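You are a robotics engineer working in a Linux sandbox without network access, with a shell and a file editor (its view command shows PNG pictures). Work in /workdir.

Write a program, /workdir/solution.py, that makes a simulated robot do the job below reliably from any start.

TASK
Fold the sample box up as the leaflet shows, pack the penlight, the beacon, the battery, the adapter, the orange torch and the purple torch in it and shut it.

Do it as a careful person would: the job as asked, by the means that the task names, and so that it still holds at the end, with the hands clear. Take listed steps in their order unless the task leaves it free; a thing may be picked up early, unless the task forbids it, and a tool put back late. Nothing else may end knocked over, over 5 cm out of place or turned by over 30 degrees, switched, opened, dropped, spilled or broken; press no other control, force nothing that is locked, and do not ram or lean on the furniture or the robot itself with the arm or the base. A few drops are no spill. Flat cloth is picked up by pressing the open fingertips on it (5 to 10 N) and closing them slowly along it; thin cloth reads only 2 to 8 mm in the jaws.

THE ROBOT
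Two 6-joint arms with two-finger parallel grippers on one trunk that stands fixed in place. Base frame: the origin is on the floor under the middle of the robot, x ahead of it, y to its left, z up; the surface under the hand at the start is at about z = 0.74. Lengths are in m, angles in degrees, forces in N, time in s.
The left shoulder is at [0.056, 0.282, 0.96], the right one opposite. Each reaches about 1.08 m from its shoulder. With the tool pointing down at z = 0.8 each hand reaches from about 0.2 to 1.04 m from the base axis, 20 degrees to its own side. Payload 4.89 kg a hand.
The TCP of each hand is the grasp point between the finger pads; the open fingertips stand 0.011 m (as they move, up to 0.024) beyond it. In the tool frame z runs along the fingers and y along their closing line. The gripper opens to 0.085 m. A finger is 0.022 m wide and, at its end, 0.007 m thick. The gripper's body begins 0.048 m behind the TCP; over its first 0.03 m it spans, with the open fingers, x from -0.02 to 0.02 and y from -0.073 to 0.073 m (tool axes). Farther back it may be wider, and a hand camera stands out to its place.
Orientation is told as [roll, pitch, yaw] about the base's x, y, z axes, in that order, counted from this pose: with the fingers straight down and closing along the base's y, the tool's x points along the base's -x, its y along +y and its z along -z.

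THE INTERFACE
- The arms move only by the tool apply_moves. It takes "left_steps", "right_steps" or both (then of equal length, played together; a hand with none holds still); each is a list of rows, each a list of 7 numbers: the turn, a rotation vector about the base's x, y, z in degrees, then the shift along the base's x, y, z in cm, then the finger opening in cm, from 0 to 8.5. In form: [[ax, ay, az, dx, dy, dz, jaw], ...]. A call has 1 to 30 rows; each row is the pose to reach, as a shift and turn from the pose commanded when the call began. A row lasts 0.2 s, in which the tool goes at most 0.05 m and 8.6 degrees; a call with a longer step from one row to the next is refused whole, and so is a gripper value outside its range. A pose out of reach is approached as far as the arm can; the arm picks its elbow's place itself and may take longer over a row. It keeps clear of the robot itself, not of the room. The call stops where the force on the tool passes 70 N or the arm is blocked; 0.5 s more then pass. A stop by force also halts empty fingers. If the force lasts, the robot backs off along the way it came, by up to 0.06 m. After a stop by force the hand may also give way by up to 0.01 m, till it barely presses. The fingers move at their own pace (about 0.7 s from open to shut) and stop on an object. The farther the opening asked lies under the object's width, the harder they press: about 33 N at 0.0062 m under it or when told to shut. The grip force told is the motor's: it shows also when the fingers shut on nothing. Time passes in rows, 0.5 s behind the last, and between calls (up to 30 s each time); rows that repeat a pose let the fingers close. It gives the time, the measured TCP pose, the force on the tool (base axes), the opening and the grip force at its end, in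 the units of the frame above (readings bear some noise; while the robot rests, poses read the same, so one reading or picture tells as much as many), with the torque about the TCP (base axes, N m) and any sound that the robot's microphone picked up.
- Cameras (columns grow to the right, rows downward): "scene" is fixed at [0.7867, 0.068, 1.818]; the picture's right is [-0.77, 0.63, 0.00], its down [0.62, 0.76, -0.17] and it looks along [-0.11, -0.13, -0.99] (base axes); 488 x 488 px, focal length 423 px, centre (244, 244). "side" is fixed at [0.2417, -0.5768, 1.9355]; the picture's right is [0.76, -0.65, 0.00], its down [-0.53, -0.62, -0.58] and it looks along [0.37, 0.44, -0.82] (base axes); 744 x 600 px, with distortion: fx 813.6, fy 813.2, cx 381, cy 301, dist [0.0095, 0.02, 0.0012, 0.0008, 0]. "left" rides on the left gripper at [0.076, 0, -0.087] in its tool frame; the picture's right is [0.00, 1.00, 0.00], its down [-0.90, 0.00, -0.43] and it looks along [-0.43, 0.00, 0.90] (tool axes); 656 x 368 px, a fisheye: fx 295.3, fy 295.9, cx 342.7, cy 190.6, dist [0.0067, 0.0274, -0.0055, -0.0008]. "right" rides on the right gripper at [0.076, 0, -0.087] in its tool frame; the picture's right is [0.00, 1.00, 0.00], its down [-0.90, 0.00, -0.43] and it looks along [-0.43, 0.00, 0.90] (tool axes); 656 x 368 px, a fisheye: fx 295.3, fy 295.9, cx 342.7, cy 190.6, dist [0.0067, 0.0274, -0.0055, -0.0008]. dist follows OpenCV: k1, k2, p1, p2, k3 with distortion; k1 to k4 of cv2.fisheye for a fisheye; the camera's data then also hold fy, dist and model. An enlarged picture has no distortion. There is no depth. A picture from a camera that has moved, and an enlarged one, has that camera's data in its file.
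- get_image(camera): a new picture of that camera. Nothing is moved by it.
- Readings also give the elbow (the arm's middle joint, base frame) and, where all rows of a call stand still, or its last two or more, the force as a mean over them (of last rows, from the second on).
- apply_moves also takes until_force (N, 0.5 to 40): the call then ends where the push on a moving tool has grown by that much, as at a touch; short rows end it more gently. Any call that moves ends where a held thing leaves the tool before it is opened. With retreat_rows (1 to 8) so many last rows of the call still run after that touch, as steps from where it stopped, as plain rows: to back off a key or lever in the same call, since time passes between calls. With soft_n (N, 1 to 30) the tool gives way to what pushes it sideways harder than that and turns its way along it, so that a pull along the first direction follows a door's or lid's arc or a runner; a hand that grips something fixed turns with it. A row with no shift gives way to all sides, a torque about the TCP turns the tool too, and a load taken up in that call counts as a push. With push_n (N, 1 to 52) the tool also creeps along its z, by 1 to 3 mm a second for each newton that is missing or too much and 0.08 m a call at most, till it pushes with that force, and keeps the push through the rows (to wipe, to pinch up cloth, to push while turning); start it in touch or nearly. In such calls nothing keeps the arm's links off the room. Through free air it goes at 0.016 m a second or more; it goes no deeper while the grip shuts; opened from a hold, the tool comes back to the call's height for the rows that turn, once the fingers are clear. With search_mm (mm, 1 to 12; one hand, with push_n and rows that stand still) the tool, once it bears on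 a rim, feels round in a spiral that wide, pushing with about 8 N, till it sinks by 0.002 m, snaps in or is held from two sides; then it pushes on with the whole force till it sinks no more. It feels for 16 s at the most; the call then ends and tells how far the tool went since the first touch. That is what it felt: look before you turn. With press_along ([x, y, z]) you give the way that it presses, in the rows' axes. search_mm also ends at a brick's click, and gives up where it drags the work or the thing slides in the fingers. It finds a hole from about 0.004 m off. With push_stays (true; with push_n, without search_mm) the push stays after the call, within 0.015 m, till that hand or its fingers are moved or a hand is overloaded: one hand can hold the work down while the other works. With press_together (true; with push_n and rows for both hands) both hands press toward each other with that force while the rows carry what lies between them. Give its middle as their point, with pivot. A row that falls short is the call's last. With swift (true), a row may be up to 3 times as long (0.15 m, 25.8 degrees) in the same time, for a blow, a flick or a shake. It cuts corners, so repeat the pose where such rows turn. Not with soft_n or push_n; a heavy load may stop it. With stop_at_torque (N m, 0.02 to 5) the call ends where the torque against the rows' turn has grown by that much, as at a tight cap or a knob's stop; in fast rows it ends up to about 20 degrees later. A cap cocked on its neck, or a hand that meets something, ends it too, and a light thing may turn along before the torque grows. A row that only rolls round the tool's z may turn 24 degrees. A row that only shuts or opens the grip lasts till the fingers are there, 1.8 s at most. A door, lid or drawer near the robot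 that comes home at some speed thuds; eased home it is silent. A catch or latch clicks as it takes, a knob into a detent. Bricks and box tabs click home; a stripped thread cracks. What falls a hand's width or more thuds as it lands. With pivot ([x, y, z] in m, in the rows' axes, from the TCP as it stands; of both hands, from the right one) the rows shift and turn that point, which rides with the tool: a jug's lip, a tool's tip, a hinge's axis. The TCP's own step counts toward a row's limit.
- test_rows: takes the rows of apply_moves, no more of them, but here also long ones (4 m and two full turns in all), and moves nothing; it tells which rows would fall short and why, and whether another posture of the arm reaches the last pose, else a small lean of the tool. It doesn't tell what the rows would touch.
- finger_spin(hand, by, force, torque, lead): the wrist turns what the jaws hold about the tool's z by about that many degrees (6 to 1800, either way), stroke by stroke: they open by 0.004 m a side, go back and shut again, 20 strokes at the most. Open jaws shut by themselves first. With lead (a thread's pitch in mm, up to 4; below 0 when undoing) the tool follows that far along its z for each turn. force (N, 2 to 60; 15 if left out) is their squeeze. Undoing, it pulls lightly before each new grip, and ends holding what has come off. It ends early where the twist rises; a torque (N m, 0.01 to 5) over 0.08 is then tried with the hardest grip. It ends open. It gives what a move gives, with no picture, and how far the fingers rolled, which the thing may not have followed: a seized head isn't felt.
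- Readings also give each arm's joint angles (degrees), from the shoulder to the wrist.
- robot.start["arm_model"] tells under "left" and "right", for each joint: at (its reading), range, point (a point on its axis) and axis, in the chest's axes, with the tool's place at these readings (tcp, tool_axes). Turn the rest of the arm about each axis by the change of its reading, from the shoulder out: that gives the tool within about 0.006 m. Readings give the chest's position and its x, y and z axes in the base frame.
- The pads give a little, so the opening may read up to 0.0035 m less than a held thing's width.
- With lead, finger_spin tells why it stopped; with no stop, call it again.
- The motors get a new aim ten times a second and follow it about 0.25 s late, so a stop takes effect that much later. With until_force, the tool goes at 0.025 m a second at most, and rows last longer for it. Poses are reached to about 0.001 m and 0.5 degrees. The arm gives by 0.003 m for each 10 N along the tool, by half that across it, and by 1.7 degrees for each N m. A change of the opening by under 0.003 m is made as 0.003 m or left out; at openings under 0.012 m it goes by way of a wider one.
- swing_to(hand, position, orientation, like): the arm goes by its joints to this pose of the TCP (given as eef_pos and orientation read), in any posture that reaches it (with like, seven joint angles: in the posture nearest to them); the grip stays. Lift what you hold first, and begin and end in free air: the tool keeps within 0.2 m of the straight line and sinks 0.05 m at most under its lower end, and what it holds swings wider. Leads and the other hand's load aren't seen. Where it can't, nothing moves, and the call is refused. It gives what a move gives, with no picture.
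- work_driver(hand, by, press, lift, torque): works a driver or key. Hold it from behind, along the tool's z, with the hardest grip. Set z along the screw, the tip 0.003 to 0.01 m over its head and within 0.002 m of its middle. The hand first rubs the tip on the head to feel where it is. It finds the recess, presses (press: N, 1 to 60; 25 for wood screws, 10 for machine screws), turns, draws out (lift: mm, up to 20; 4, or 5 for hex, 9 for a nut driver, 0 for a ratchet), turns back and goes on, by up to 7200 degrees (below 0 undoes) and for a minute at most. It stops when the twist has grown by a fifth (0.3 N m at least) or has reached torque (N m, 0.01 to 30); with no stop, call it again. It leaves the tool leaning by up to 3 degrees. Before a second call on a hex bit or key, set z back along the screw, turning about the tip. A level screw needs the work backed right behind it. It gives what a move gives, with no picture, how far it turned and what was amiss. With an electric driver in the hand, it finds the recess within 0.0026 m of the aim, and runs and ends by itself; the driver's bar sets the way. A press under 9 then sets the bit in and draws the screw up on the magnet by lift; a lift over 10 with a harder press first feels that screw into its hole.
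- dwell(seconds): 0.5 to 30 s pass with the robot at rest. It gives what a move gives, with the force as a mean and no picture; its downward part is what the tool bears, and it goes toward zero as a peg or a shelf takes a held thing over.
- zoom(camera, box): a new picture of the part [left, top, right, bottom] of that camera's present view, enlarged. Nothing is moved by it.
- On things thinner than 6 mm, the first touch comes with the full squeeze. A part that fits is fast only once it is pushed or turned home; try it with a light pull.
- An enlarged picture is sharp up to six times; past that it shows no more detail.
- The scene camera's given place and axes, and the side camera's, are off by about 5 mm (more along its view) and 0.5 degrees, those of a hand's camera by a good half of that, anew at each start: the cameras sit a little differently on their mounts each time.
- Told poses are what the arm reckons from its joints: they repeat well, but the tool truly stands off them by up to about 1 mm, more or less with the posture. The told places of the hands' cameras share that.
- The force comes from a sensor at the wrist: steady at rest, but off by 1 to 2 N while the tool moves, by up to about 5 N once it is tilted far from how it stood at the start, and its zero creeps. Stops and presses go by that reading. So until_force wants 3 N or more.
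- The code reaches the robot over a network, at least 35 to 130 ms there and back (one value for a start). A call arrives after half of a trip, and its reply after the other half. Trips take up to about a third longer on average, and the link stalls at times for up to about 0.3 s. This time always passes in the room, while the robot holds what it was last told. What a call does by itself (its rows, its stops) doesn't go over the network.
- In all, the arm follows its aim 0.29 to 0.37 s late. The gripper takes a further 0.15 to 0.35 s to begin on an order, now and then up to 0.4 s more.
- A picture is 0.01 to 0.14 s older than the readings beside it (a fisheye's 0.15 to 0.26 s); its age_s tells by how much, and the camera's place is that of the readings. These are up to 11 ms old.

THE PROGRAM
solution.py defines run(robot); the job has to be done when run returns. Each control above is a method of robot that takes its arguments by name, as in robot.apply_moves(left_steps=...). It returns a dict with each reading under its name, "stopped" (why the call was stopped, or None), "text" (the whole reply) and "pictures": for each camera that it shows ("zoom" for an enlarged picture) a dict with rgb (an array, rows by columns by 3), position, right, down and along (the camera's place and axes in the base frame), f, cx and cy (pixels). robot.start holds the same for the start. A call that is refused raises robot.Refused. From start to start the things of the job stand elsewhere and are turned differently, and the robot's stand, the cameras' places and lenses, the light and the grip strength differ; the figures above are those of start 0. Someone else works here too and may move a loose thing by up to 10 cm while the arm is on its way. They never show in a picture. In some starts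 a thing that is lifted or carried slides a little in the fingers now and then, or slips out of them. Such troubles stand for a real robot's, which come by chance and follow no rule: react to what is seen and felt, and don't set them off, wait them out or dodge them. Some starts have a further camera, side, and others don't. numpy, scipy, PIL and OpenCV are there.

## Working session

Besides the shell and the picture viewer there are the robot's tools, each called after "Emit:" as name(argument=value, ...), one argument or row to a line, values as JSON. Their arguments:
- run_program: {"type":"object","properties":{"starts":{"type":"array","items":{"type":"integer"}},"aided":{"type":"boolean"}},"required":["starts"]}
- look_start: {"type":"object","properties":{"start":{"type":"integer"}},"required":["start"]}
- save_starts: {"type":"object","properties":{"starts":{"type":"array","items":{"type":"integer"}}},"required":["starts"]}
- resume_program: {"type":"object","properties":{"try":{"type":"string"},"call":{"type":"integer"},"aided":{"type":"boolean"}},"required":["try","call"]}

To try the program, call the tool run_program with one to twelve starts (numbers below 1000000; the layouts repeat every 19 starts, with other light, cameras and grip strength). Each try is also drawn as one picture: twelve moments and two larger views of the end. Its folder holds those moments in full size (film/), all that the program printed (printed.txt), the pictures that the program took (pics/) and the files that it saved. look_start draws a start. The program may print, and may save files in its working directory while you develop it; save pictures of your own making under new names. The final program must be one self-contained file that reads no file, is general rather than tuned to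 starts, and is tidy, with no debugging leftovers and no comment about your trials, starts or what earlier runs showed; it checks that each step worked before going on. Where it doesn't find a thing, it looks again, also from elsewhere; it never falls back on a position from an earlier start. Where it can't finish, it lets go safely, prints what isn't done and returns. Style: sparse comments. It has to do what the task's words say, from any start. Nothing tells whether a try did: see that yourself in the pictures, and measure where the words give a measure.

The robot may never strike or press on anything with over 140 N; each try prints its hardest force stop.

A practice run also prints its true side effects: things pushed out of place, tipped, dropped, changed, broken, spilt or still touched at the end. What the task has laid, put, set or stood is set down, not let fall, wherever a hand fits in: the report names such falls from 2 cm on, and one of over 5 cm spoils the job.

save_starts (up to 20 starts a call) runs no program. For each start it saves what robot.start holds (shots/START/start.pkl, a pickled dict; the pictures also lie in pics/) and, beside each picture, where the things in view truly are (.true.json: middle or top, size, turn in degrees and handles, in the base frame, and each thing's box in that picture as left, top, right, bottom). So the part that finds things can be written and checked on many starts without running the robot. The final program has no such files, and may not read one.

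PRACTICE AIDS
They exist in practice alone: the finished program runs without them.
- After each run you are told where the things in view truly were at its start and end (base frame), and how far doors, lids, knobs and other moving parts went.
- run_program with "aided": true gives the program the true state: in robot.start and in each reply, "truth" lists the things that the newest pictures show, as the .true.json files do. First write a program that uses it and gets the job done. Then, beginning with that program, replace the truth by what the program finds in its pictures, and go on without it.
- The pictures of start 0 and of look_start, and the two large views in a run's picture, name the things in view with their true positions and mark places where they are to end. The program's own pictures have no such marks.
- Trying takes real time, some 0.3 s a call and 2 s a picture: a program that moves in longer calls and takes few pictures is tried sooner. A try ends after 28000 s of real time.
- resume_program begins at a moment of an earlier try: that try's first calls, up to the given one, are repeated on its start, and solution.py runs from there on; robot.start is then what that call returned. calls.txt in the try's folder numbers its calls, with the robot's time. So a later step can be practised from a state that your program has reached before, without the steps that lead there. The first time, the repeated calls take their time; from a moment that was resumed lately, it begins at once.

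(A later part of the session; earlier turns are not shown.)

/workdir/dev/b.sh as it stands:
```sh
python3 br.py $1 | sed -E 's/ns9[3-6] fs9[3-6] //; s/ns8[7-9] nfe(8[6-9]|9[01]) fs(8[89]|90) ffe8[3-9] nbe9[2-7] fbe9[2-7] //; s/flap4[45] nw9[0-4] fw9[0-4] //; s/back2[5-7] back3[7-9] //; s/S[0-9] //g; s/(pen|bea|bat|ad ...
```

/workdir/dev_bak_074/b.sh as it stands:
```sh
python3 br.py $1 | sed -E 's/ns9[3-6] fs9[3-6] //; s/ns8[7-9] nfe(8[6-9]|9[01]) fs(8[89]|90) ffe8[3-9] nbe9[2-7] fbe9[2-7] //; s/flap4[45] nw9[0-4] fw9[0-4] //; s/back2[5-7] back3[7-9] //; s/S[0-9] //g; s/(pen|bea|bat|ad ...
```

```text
truly, at the start (base frame, m): sample box middle [0.685, -0.038, 0.741], turned 20.0 degrees; penlight middle [0.693, 0.374, 0.749], turned -8.0 degrees; sample box inside top [0.684, -0.037, 0.743], turned 20.0 degrees; beacon middle [0.9, 0.1, 0.753], turned 73.0 degrees; battery middle [0.886, 0.227, 0.748], turned -132.0 degrees; adapter middle [0.68, -0.476, 0.751], turned 5.0 degrees; torch middle [0.671, -0.289, 0.751], turned 12.0 degrees; torch middle [0.799, -0.421, 0.751], turned 37.0 degrees; sample box left lid wing middle [0.51, 0.143, 0.741], turned to 0.0 degrees (shut 90.0, open 0.0); sample box lid middle [0.606, 0.175, 0.741], turned to -0.0 degrees (shut 90.0, open 0.0); sample box lid flap middle [0.569, 0.275, 0.741], turned to 0.0 degrees (shut 90.0, open 0.0); sample box left back ear middle [0.541, 0.032, 0.741], turned to 0.0 degrees (shut 90.0, open 0.0); sample box back wall middle [0.644, 0.071, 0.741], turned to -0.0 degrees (shut 90.0, open 0.0); sample box right lid wing middle [0.7, 0.213, 0.741], turned to 0.0 degrees (shut 90.0, open 0.0); sample box right back ear middle [0.749, 0.109, 0.741], turned to 0.0 degrees (shut 90.0, open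 0.0); sample box left front ear middle [0.621, -0.187, 0.741], turned to -0.0 degrees (shut 90.0, open 0.0)
truly, at the end (base frame, m): sample box middle [0.681, -0.038, 0.741], turned 20.0 degrees; penlight middle [0.655, 0.025, 0.752], turned 20.0 degrees; sample box inside top [0.681, -0.036, 0.743], turned 20.0 degrees; beacon middle [0.709, -0.085, 0.756], turned 3.0 degrees; battery middle [0.727, -0.04, 0.751], turned -161.0 degrees; adapter middle [0.661, -0.068, 0.754], turned 20.0 degrees; torch middle [0.635, -0.028, 0.754], turned 22.0 degrees; torch middle [0.704, -0.003, 0.754], turned 23.0 degrees; sample box wall top middle [0.712, -0.121, 0.791], turned to 88.1 degrees (shut 90.0, open 0.0); sample box front wall middle [0.713, -0.124, 0.766], turned to 89.4 degrees (shut 90.0, open 0.0); sample box left front ear middle [0.658, -0.141, 0.766], turned to 89.6 degrees (shut 90.0, open 0.0); sample box inner wall middle [0.711, -0.117, 0.767], turned to 91.1 degrees (shut 90.0, open 0.0); sample box lid flap middle [0.709, -0.113, 0.769], turned to 86.8 degrees (shut 90.0, open 0.0); sample box right front ear middle [0.766, -0.101, 0.766], turned to 89.6 degrees (shut 90.0, open 0.0); sample box lid middle [0.679, -0.031, 0.79], turned to 92.8 degrees (shut 90.0, open 0.0); sample box left side middle [0.6, -0.068, 0.766], turned to 90.0 degrees (shut 90.0, open 0.0)
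truly, parts that move: sample box left lid wing turns from 90 (shut) to 0 (open) degrees: 0 at the start, 0 to 156.1 on the way, 93.1 at the end; sample box lid turns from 90 (shut) to 0 (open) degrees: -0 at the start, -0.3 to 92.8 on the way, 92.8 at the end; sample box lid flap turns from 90 (shut) to 0 (open) degrees: 0 at the start, 0 to 103.5 on the way, 86.8 at the end; sample box left back ear turns from 90 (shut) to 0 (open) degrees: 0 at the start, -76.3 to 158.1 on the way, 94.1 at the end; sample box back wall turns from 90 (shut) to 0 (open) degrees: -0 at the start, -0.2 to 90.7 on the way, 87.5 at the end; sample box right lid wing turns from 90 (shut) to 0 (open) degrees: 0 at the start, 0 to 154.8 on the way, 92.2 at the end; sample box right back ear turns from 90 (shut) to 0 (open) degrees: 0 at the start, -73.5 to 159.1 on the way, 94.8 at the end; sample box left front ear turns from 90 (shut) to 0 (open) degrees: -0 at the start, -76.3 to 145.7 on the way, 89.6 at the end
done

start 65: the program ran to its end; ended at 831 s after 409 calls; force stops 0; side effects: none; picture: runs/077_start65/film.png
truly, at the start (base frame, m): sample box middle [0.585, -0.109, 0.741], turned -9.0 degrees; penlight middle [0.843, 0.335, 0.749], turned -44.0 degrees; sample box inside top [0.585, -0.107, 0.743], turned -9.0 degrees; beacon middle [0.501, 0.23, 0.753], turned -65.0 degrees; battery middle [0.491, 0.307, 0.748], turned -140.0 degrees; adapter middle [0.886, -0.319, 0.751], turned -26.0 degrees; torch middle [0.555, -0.437, 0.751], turned 4.0 degrees; torch middle [0.751, -0.27, 0.751], turned -13.0 degrees; sample box inner wall middle [0.558, -0.278, 0.741], turned to 0.0 degrees (shut 90.0, open 0.0); sample box wall top middle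 [0.562, -0.251, 0.741], turned to -0.0 degrees (shut 90.0, open 0.0); sample box front wall middle [0.567, -0.224, 0.741], turned to -0.0 degrees (shut 90.0, open 0.0); sample box right front ear middle [0.676, -0.242, 0.741], turned to -0.0 degrees (shut 90.0, open 0.0); sample box left front ear middle [0.457, -0.207, 0.741], turned to -0.0 degrees (shut 90.0, open 0.0); sample box right side middle [0.695, -0.126, 0.741], turned to 0.0 degrees (shut 90.0, open 0.0); sample box left lid wing middle [0.522, 0.135, 0.741], turned to 0.0 degrees (shut 90.0, open 0.0); sample box lid flap middle [0.638, 0.221, 0.741], turned to 0.0 degrees (shut 90.0, open 0.0)
truly, at the end (base frame, m): sample box middle [0.583, -0.108, 0.741], turned -9.0 degrees; penlight middle [0.592, -0.041, 0.752], turned -9.0 degrees; sample box inside top [0.583, -0.107, 0.743], turned -9.0 degrees; beacon middle [0.586, -0.161, 0.756], turned -133.0 degrees; battery middle [0.623, -0.132, 0.751], turned 169.0 degrees; adapter middle [0.553, -0.125, 0.754], turned -11.0 degrees; torch middle [0.548, -0.078, 0.754], turned -5.0 degrees; torch middle [0.62, -0.09, 0.754], turned -4.0 degrees; sample box wall top middle [0.569, -0.196, 0.791], turned to 89.0 degrees (shut 90.0, open 0.0); sample box front wall middle [0.568, -0.199, 0.766], turned to 89.4 degrees (shut 90.0, open 0.0); sample box left front ear middle [0.513, -0.187, 0.766], turned to 89.6 degrees (shut 90.0, open 0.0); sample box inner wall middle [0.57, -0.192, 0.766], turned to 90.2 degrees (shut 90.0, open 0.0); sample box lid flap middle [0.57, -0.188, 0.77], turned to 87.0 degrees (shut 90.0, open 0.0); sample box right front ear middle [0.626, -0.205, 0.766], turned to 89.6 degrees (shut 90.0, open 0.0); sample box lid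 middle [0.584, -0.102, 0.79], turned to 92.7 degrees (shut 90.0, open 0.0); sample box left lid wing middle [0.504, -0.092, 0.771], turned to 93.3 degrees (shut 90.0, open 0.0)
truly, parts that move: sample box inner wall turns from 90 (shut) to 0 (open) degrees: 0 at the start, 0 to 105.9 on the way, 90.2 at the end; sample box wall top turns from 90 (shut) to 0 (open) degrees: -0 at the start, -0 to 97.4 on the way, 89 at the end; sample box front wall turns from 90 (shut) to 0 (open) degrees: -0 at the start, -0.1 to 90.5 on the way, 89.4 at the end; sample box right front ear turns from 90 (shut) to 0 (open) degrees: -0 at the start, -72.7 to 147.3 on the way, 89.6 at the end; sample box left front ear turns from 90 (shut) to 0 (open) degrees: -0 at the start, -76.1 to 146.1 on the way, 89.6 at the end; sample box right side turns from 90 (shut) to 0 (open) degrees: 0 at the start, 0 to 159 on the way, 89.9 at the end; sample box left lid wing turns from 90 (shut) to 0 (open) degrees: 0 at the start, 0 to 156.5 on the way, 93.3 at the end; sample box lid flap turns from 90 (shut) to 0 (open) degrees: 0 at the start, 0 to 102.3 on the way, 87 at the end
done

start 66: the program ran to its end; ended at 953 s after 489 calls; force stops 0; side effects: none; picture: runs/077_start66/film.png
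truly, at the start (base frame, m): sample box middle [0.694, 0.009, 0.741], turned -7.0 degrees; penlight middle [0.625, 0.428, 0.749], turned -39.0 degrees; sample box inside top [0.694, 0.01, 0.743], turned -7.0 degrees; beacon middle [0.807, 0.423, 0.753], turned 71.0 degrees; battery middle [0.894, 0.204, 0.748], turned -98.0 degrees; adapter middle [0.935, 0.01, 0.751], turned 51.0 degrees; torch middle [0.62, -0.229, 0.751], turned -4.0 degrees; torch middle [0.869, -0.204, 0.751], turned 3.0 degrees; sample box wall top middle [0.677, -0.134, 0.741], turned to -0.0 degrees (shut 90.0, open 0.0); sample box inner wall middle [0.674, -0.162, 0.741], turned to 0.0 degrees (shut 90.0, open 0.0); sample box front wall middle [0.68, -0.107, 0.741], turned to -0.0 degrees (shut 90.0, open 0.0); sample box right front ear middle [0.79, -0.121, 0.741], turned to -0.0 degrees (shut 90.0, open 0.0); sample box left front ear middle [0.57, -0.095, 0.741], turned to -0.0 degrees (shut 90.0, open 0.0); sample box right side middle [0.805, -0.005, 0.741], turned to 0.0 degrees (shut 90.0, open 0.0); sample box left side middle [0.584, 0.022, 0.741], turned to 0.0 degrees (shut 90.0, open 0.0); sample box left lid wing middle [0.621, 0.25, 0.741], turned to 0.0 degrees (shut 90.0, open 0.0)
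truly, at the end (base frame, m): sample box middle [0.692, 0.008, 0.741], turned -7.0 degrees; penlight middle [0.698, 0.075, 0.752], turned -7.0 degrees; sample box inside top [0.692, 0.01, 0.743], turned -7.0 degrees; beacon middle [0.697, -0.044, 0.756], turned -26.0 degrees; battery middle [0.737, -0.016, 0.751], turned -9.0 degrees; adapter middle [0.66, -0.01, 0.754], turned -8.0 degrees; torch middle [0.655, 0.037, 0.754], turned -4.0 degrees; torch middle [0.729, 0.028, 0.754], turned -4.0 degrees; sample box wall top middle [0.681, -0.08, 0.791], turned to 87.5 degrees (shut 90.0, open 0.0); sample box front wall middle [0.681, -0.083, 0.766], turned to 89.4 degrees (shut 90.0, open 0.0); sample box left front ear middle [0.624, -0.073, 0.766], turned to 89.6 degrees (shut 90.0, open 0.0); sample box inner wall middle [0.681, -0.076, 0.767], turned to 91.7 degrees (shut 90.0, open 0.0); sample box lid flap middle [0.682, -0.072, 0.77], turned to 86.8 degrees (shut 90.0, open 0.0); sample box right front ear middle [0.738, -0.087, 0.766], turned to 89.6 degrees (shut 90.0, open 0.0); sample box lid middle [0.693, 0.015, 0.79], turned to 92.8 degrees (shut 90.0, open 0.0); sample box left side middle [0.606, 0.019, 0.766], turned to 90.0 degrees (shut 90.0, open 0.0)
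truly, parts that move: sample box wall top turns from 90 (shut) to 0 (open) degrees: -0 at the start, -0 to 97.4 on the way, 87.5 at the end; sample box inner wall turns from 90 (shut) to 0 (open) degrees: 0 at the start, 0 to 106.9 on the way, 91.7 at the end; sample box front wall turns from 90 (shut) to 0 (open) degrees: -0 at the start, -0.1 to 90.5 on the way, 89.4 at the end; sample box right front ear turns from 90 (shut) to 0 (open) degrees: -0 at the start, -73 to 146.8 on the way, 89.6 at the end; sample box left front ear turns from 90 (shut) to 0 (open) degrees: -0 at the start, -76 to 146.4 on the way, 89.6 at the end; sample box right side turns from 90 (shut) to 0 (open) degrees: 0 at the start, 0 to 159.1 on the way, 89.9 at the end; sample box left side turns from 90 (shut) to 0 (open) degrees: 0 at the start, 0 to 160 on the way, 90 at the end; sample box left lid wing turns from 90 (shut) to 0 (open) degrees: 0 at the start, 0 to 155.1 on the way, 92.2 at the end
done

start 67: the program ran to its end; ended at 962 s after 485 calls; force stops 0; side effects: none; picture: runs/077_start67/film.png
truly, at the start (base frame, m): sample box middle [0.75, -0.064, 0.741], turned -11.0 degrees; penlight middle [0.787, 0.436, 0.749], turned 111.0 degrees; sample box inside top [0.75, -0.063, 0.743], turned -11.0 degrees; beacon middle [0.677, 0.442, 0.753], turned -161.0 degrees; battery middle [0.908, 0.336, 0.748], turned 71.0 degrees; adapter middle [0.953, 0.0, 0.751], turned -143.0 degrees; torch middle [0.6, -0.267, 0.751], turned -11.0 degrees; torch middle [0.71, -0.289, 0.751], turned -16.0 degrees; sample box left front ear middle [0.619, -0.159, 0.741], turned to -0.0 degrees (shut 90.0, open 0.0); sample box inner wall middle [0.718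, -0.233, 0.741], turned to 0.0 degrees (shut 90.0, open 0.0); sample box wall top middle [0.723, -0.206, 0.741], turned to -0.0 degrees (shut 90.0, open 0.0); sample box front wall middle [0.728, -0.179, 0.741], turned to -0.0 degrees (shut 90.0, open 0.0); sample box left side middle [0.641, -0.044, 0.741], turned to 0.0 degrees (shut 90.0, open 0.0); sample box right front ear middle [0.837, -0.2, 0.741], turned to -0.0 degrees (shut 90.0, open 0.0); sample box left back ear middle [0.662, 0.07, 0.741], turned to 0.0 degrees (shut 90.0, open 0.0)
truly, at the end (base frame, m): sample box middle [0.722, -0.058, 0.741], turned -11.0 degrees; penlight middle [0.733, 0.007, 0.752], turned 170.0 degrees; sample box inside top [0.723, -0.056, 0.743], turned -11.0 degrees; beacon middle [0.724, -0.11, 0.756], turned 97.0 degrees; battery middle [0.759, -0.083, 0.751], turned 167.0 degrees; adapter middle [0.674, -0.071, 0.754], turned 167.0 degrees; torch middle [0.688, -0.026, 0.754], turned -10.0 degrees; torch middle [0.76, -0.04, 0.754], turned -9.0 degrees; sample box wall top middle [0.705, -0.145, 0.791], turned to 87.7 degrees (shut 90.0, open 0.0); sample box front wall middle [0.704, -0.148, 0.766], turned to 89.4 degrees (shut 90.0, open 0.0); sample box left front ear middle [0.649, -0.133, 0.766], turned to 89.6 degrees (shut 90.0, open 0.0); sample box inner wall middle [0.706, -0.141, 0.767], turned to 91.4 degrees (shut 90.0, open 0.0); sample box lid flap middle [0.707, -0.136, 0.769], turned to 86.5 degrees (shut 90.0, open 0.0); sample box right front ear middle [0.761, -0.156, 0.766], turned to 89.6 degrees (shut 90.0, open 0.0); red gear middle [0.635, -0.625, 0.752], turned -90.0 degrees; sample box lid middle [0.724, -0.051, 0.79], turned to 93.2 degrees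 (shut 90.0, open 0.0)
truly, parts that move: sample box left front ear turns from 90 (shut) to 0 (open) degrees: -0 at the start, -76.8 to 145.6 on the way, 89.6 at the end; sample box inner wall turns from 90 (shut) to 0 (open) degrees: 0 at the start, 0 to 109.1 on the way, 91.4 at the end; sample box wall top turns from 90 (shut) to 0 (open) degrees: -0 at the start, -0 to 97.5 on the way, 87.7 at the end; sample box front wall turns from 90 (shut) to 0 (open) degrees: -0 at the start, -0.1 to 90.5 on the way, 89.4 at the end; sample box left side turns from 90 (shut) to 0 (open) degrees: 0 at the start, 0 to 160.3 on the way, 90 at the end; sample box right front ear turns from 90 (shut) to 0 (open) degrees: -0 at the start, -74.9 to 146.4 on the way, 89.6 at the end; sample box left back ear turns from 90 (shut) to 0 (open) degrees: 0 at the start, -76.8 to 156.8 on the way, 93.2 at the end; sample box lid flap turns from 90 (shut) to 0 (open) degrees: 0 at the start, 0 to 100.9 on the way, 86.5 at the end
done

start 68: the program ran to its end; ended at 854 s after 428 calls; force stops 0; side effects: none; picture: runs/077_start68/film.png
truly, at the start (base frame, m): sample box middle [0.61, -0.162, 0.741], turned -1.0 degrees; penlight middle [0.61, 0.291, 0.749], turned 55.0 degrees; sample box inside top [0.61, -0.16, 0.743], turned -1.0 degrees; beacon middle [0.774, 0.316, 0.753], turned -12.0 degrees; battery middle [0.765, 0.164, 0.748], turned 3.0 degrees; adapter middle [0.684, -0.554, 0.751], turned -22.0 degrees; torch middle [0.503, -0.378, 0.751], turned 6.0 degrees; torch middle [0.691, -0.407, 0.751], turned 32.0 degrees; sample box left lid wing middle [0.514, 0.071, 0.741], turned to 0.0 degrees (shut 90.0, open 0.0); sample box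 lid middle [0.615, 0.065, 0.741], turned to 0.0 degrees (shut 90.0, open 0.0); sample box lid flap middle [0.617, 0.172, 0.741], turned to 0.0 degrees (shut 90.0, open 0.0); sample box left back ear middle [0.502, -0.044, 0.741], turned to 0.0 degrees (shut 90.0, open 0.0); sample box back wall middle [0.612, -0.046, 0.741], turned to -0.0 degrees (shut 90.0, open 0.0); sample box inner wall middle [0.606, -0.333, 0.741], turned to 0.0 degrees (shut 90.0, open 0.0); sample box wall top middle [0.607, -0.306, 0.741], turned to -0.0 degrees (shut 90.0, open 0.0); sample box left front ear middle [0.496, -0.277, 0.741], turned to -0.0 degrees (shut 90.0, open 0.0)
truly, at the end (base frame, m): sample box middle [0.609, -0.161, 0.741], turned -1.0 degrees; penlight middle [0.608, -0.093, 0.752], turned -1.0 degrees; sample box inside top [0.609, -0.159, 0.743], turned -1.0 degrees; beacon middle [0.619, -0.212, 0.756], turned -103.0 degrees; battery middle [0.656, -0.179, 0.751], turned -3.0 degrees; adapter middle [0.58, -0.181, 0.754], turned -3.0 degrees; torch middle [0.569, -0.135, 0.754], turned 1.0 degrees; torch middle [0.642, -0.137, 0.754], turned 1.0 degrees; sample box wall top middle [0.607, -0.249, 0.791], turned to 88.6 degrees (shut 90.0, open 0.0); sample box front wall middle [0.607, -0.252, 0.766], turned to 89.4 degrees (shut 90.0, open 0.0); sample box left front ear middle [0.549, -0.248, 0.766], turned to 89.6 degrees (shut 90.0, open 0.0); sample box inner wall middle [0.607, -0.245, 0.767], turned to 90.6 degrees (shut 90.0, open 0.0); sample box lid flap middle [0.607, -0.241, 0.77], turned to 86.9 degrees (shut 90.0, open 0.0); sample box right front ear middle [0.664, -0.25, 0.766], turned to 89.6 degrees (shut 90.0, open 0.0); sample box lid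 middle [0.609, -0.153, 0.79], turned to 92.7 degrees (shut 90.0, open 0.0); sample box left lid wing middle [0.528, -0.155, 0.771], turned to 93.7 degrees (shut 90.0, open 0.0)
truly, parts that move: sample box left lid wing turns from 90 (shut) to 0 (open) degrees: 0 at the start, 0 to 157.2 on the way, 93.7 at the end; sample box lid turns from 90 (shut) to 0 (open) degrees: 0 at the start, -0.3 to 92.7 on the way, 92.7 at the end; sample box lid flap turns from 90 (shut) to 0 (open) degrees: 0 at the start, 0 to 102.3 on the way, 86.9 at the end; sample box left back ear turns from 90 (shut) to 0 (open) degrees: 0 at the start, -76.8 to 158.2 on the way, 91.9 at the end; sample box back wall turns from 90 (shut) to 0 (open) degrees: -0 at the start, -0.2 to 90.6 on the way, 87.5 at the end; sample box inner wall turns from 90 (shut) to 0 (open) degrees: 0 at the start, 0 to 105.4 on the way, 90.6 at the end; sample box wall top turns from 90 (shut) to 0 (open) degrees: -0 at the start, -0 to 97.4 on the way, 88.6 at the end; sample box left front ear turns from 90 (shut) to 0 (open) degrees: -0 at the start, -76.8 to 146.8 on the way, 89.6 at the end
done

start 69: the program ran to its end; ended at 939 s after 476 calls; force stops 0; side effects: none; picture: runs/077_start69/film.png
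truly, at the start (base frame, m): sample box middle [0.833, 0.017, 0.741], turned 174.0 degrees; penlight middle [0.594, 0.262, 0.749], turned -65.0 degrees; sample box inside top [0.833, 0.015, 0.743], turned 174.0 degrees; beacon middle [0.857, 0.293, 0.753], turned -135.0 degrees; battery middle [0.67, 0.259, 0.748], turned 176.0 degrees; adapter middle [1.003, -0.288, 0.751], turned 92.0 degrees; torch middle [0.606, -0.407, 0.751], turned -13.0 degrees; torch middle [0.864, -0.373, 0.751], turned -27.0 degrees; sample box right front ear middle [0.734, 0.145, 0.741], turned to -0.0 degrees (shut 90.0, open 0.0); sample box right lid wing middle [0.71, -0.202, 0.741], turned to 0.0 degrees (shut 90.0, open 0.0); sample box inner wall middle [0.85, 0.188, 0.741], turned to 0.0 degrees (shut 90.0, open 0.0); sample box wall top middle [0.847, 0.16, 0.741], turned to -0.0 degrees (shut 90.0, open 0.0); sample box front wall middle [0.845, 0.133, 0.741], turned to -0.0 degrees (shut 90.0, open 0.0); sample box right side middle [0.723, 0.028, 0.741], turned to 0.0 degrees (shut 90.0, open 0.0); sample box lid flap middle [0.8, -0.315, 0.741], turned to 0.0 degrees (shut 90.0, open 0.0); sample box right back ear middle [0.711, -0.087, 0.741], turned to 0.0 degrees (shut 90.0, open 0.0)
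truly, at the end (base frame, m): sample box middle [0.737, 0.071, 0.741], turned 175.0 degrees; penlight middle [0.728, 0.007, 0.752], turned -4.0 degrees; sample box inside top [0.737, 0.07, 0.743], turned 175.0 degrees; beacon middle [0.751, 0.122, 0.756], turned 131.0 degrees; battery middle [0.781, 0.088, 0.751], turned 178.0 degrees; adapter middle [0.708, 0.098, 0.754], turned -2.0 degrees; torch middle [0.695, 0.05, 0.754], turned -2.0 degrees; torch middle [0.77, 0.043, 0.754], turned -1.0 degrees; sample box wall top middle [0.745, 0.16, 0.791], turned to 87.3 degrees (shut 90.0, open 0.0); sample box front wall middle [0.745, 0.163, 0.766], turned to 89.4 degrees (shut 90.0, open 0.0); sample box right front ear middle [0.688, 0.164, 0.766], turned to 89.6 degrees (shut 90.0, open 0.0); sample box inner wall middle [0.744, 0.156, 0.767], turned to 91.9 degrees (shut 90.0, open 0.0); sample box lid flap middle [0.744, 0.151, 0.769], turned to 86.7 degrees (shut 90.0, open 0.0); sample box left front ear middle [0.802, 0.155, 0.766], turned to 89.6 degrees (shut 90.0, open 0.0); sample box lid middle [0.737, 0.064, 0.79], turned to 92.9 degrees (shut 90.0, open 0.0); sample box right side middle [0.651, 0.079, 0.766], turned to 90.0 degrees (shut 90.0, open 0.0)
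truly, parts that move: sample box right front ear turns from 90 (shut) to 0 (open) degrees: -0 at the start, -76.6 to 146.9 on the way, 89.6 at the end; sample box right lid wing turns from 90 (shut) to 0 (open) degrees: 0 at the start, 0 to 156.3 on the way, 93 at the end; sample box inner wall turns from 90 (shut) to 0 (open) degrees: 0 at the start, 0 to 104.9 on the way, 91.9 at the end; sample box wall top turns from 90 (shut) to 0 (open) degrees: -0 at the start, -0 to 97.4 on the way, 87.3 at the end; sample box front wall turns from 90 (shut) to 0 (open) degrees: -0 at the start, -0.1 to 90.5 on the way, 89.4 at the end; sample box right side turns from 90 (shut) to 0 (open) degrees: 0 at the start, 0 to 160.2 on the way, 90 at the end; sample box lid flap turns from 90 (shut) to 0 (open) degrees: 0 at the start, 0 to 101.1 on the way, 86.7 at the end; sample box right back ear turns from 90 (shut) to 0 (open) degrees: 0 at the start, -76.6 to 158.9 on the way, 89.4 at the end
done
```

```bash
cd /workdir/dev; sh b.sh 077 | cut -c1-420; python3 lg.py 077_start57 "" 67 | cut -c1-200 | head -40
```

```text
# 077_start57 |0@0 |1@18 SLIP26[-148.1 353.4 56.7] mv:pen mv:bea mv:ora mv:pur mv:pen SLIP100[-19.4 400.1 263.7] slid[-70 -20 ] SLIP112[-32.5 399.6 263.6] slid[-10 -10 ] |2@118/192s |3@163 |4@211 cc |5@254 |6@314 |7@342/732s survey SLIP356[-130. 268.7 156.5] survey 
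  !!429 the penlight is not to be seen ['pack:1120', 'put_in_box:1067', 'g:1552', 'pick_up:845', 'g:1552', 'find_item:830']
   survey 
  !!489 the penlight is not to be seen ['pack:1120', 'put_in_box:1067', 'g:1552', 'pick_up:845', 'g:1552', 'find_item:830']
   survey 
  !!549 the penlight is not to be seen ['pack:1120', 'put_in_box:1067', 'g:1552', 'pick_up:845', 'g:1552', 'find_item:830']
  
# 077_start58 |0@0 missing ['adapter'] |1@18 FOUND29 |2@29/51s |3@75 |4@123 cc |5@166 ERR[3. 2.7] |6@226 ERR[2.6 0.9] |7@254/604s ERR[3. 2.4] survey FOUND340 ERR[2.5 2.7] ERR[3. 2.6] ERR[2.4 2.6] ERR[3.1 2.7] ERR[2.9 2.3] ERR[2.3 2.8] ERR[2.1 2.6] ERR[3.1 2.4] |8@400/839s lid1 back88 lid93 flap87 ERR[2.9 1.6] done
# 077_start60 |0@0 |1@18 mv:ada |2@34/57s |3@79 |4@128 cc |5@171 |6@231 |7@260/610s survey |8@398/822s lid1 back88 lid93 flap86 done
# 077_start61 |0@0 missing ['battery'] |1@18 mv:bat |2@56/92s |3@101 ns88 nfe85 fs88 ffe87 nbe94 fbe94 |4@150 cc |5@193 |6@254 |7@282/630s survey SLIP318[132.7 66.6 96.5] |8@439/862s lid0 back87 lid94 flap86 done
# 077_start62 |0@0 missing ['adapter'] |1@18 mv:pen mv:bea SLIP89[-20.2 400.3 262.7] slid[-60 130 ] SLIP102[-20.4 400.7 262.6] slid[-20 40 ] mv:bea |2@124/228s PEEL160(-1.8,-9.2) |3@170 |4@218 cc |5@261 |6@321 |7@349/777s survey |8@487/989s lid-1 back88 lid93 flap87 done
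# 077_start63 |0@0 missing ['beacon'] |1@18 mv:bea |2@67/113s |3@112 |4@161 cc |5@204 |6@265 |7@294/646s survey SLIP308[166.5 163. 142.9] survey |8@449/867s lid-1 back87 lid93 flap87 done
# 077_start64 |0@0 missing ['penlight', 'battery'] |1@18 |2@31/52s |3@76 |4@125 cc |5@168 |6@229 |7@258/609s survey |8@412/852s lid0 back88 lid93 flap87 done
# 077_start65 |0@0 |1@18 |2@18/27s |3@63 |4@112 cc |5@155 |6@215 |7@243/569s survey |8@381/776s lid0 back89 lid93 flap87 done
# 077_start66 |0@0 missing ['adapter'] |1@18 mv:ora mv:bat mv:ada |2@95/156s |3@140 |4@189 cc |5@232 |6@292 |7@321/694s survey |8@461/898s lid1 back88 lid93 flap87 done
# 077_start67 |0@0 missing ['adapter'] |1@18 FOUND49 mv:pur FOUND68 mv:ada SLIP85[-19.3 400. 264. ] slid[-30 10 ] |2@91/153s |3@136 |4@185 cc |5@228 |6@288 |7@317/696s survey FOUND394 |8@457/907s lid-1 back88 lid93 flap86 done
# 077_start68 |0@0 |1@18 |2@18/27s |3@63 |4@112 cc |5@155 |6@215 |7@243/560s survey SLIP257[-121. 361.3 93.5] survey |8@401/798s lid-1 back88 lid93 flap87 done
# 077_start69 |0@0 |1@18 mv:pen mv:bat mv:ada SLIP69[-114.6 16.6 58.6] slid[-100 50 ] SLIP81[-12.2 49.3 59.1] slid[-10 10 ] |2@87/143s ERR[-0.6 -2.7] |3@132 |4@181 cc |5@224 |6@284 |7@313/681s survey |8@448/881s lid0 back88 lid93 flap87 done
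##### 077_start57
[26 48s] STOP  6 (left hand): the held thing left the tool
[100 166s] STOP  3 (right hand): the held thing left the tool
[112 185s] STOP  3 (right hand): the held thing left the tool
[314 662s] == 6
[322 675s] locate [731.9 -66.9 6.2] err [1.1 1. ] m349 c1 top=90/88 flap=47 nbe=97 nw=96 fbe=95/93 fw=93
[333 704s] locate [732.1 -66.8 6. ] err [0.1 0.2] m310 c4 back=25
[341 730s] locate [732. -66.7 5.9] err [0.1 0.3] m307 c0 back=38 lid=1 flap=44
[342 732s] == 7
[345 736s] locate [732.9 -66.2 6.3] err [2.1 1.6] m199 c2
[348 739s] locate [732.2 -65.9 6.1] err [1.4 2. ] m148 c4
[348 739s] survey
[352 749s] found penlight [599.1 304.7] err [-3.9 -2.3] size [121.7 19. ] slant 0.36 doubt 0.3
[355 755s] picked penlight left w17.6
[356 757s] STOP  8 (left hand): the held thing left the tool
[360 764s] locate [732.6 -66.7 6.1] err [1.8 1.1] m215 c2
[363 767s] locate [731.4 -66.8 5.8] err [0.5 1.2] m140 c4
[363 767s] survey
[369 776s] found penlight [556.2 160.7] err [-0.8 -2.3] size [121.4 18.8] slant 0.34 doubt 0.3
[380 792s] found penlight [628.1 191.6] err [-2.9 1.6] size [111.6 18.8] slant 0.25 doubt 3.4
[429 875s] FAILED the penlight is not to be seen ['pack:1120', 'put_in_box:1067', 'g:1552', 'pick_up:845', 'g:1552', 'find_item:830']
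[439 890s] locate [734.5 -69. 6. ] err [0.6 1. ] m510 c4 back=30
[442 894s] locate [735.8 -68.6 6.4] err [1.9 1.1] m216 c0
[445 897s] locate [735.2 -68.7 6.2] err [1.3 1.2] m148 c1
[445 897s] survey
[489 976s] FAILED the penlight is not to be seen ['pack:1120', 'put_in_box:1067', 'g:1552', 'pick_up:845', 'g:1552', 'find_item:830']
[499 990s] locate [734.5 -69.2 6.1] err [0.6 0.8] m523 c1
[502 994s] locate [736. -68.6 6.4] err [2.1 1.2] m219 c0
[505 997s] locate [735.4 -68.6 6.2] err [1.5 1.2] m146 c0
[505 997s] survey
[549 1078s] FAILED the penlight is not to be seen ['pack:1120', 'put_in_box:1067', 'g:1552', 'pick_up:845', 'g:1552', 'find_item:830']
```

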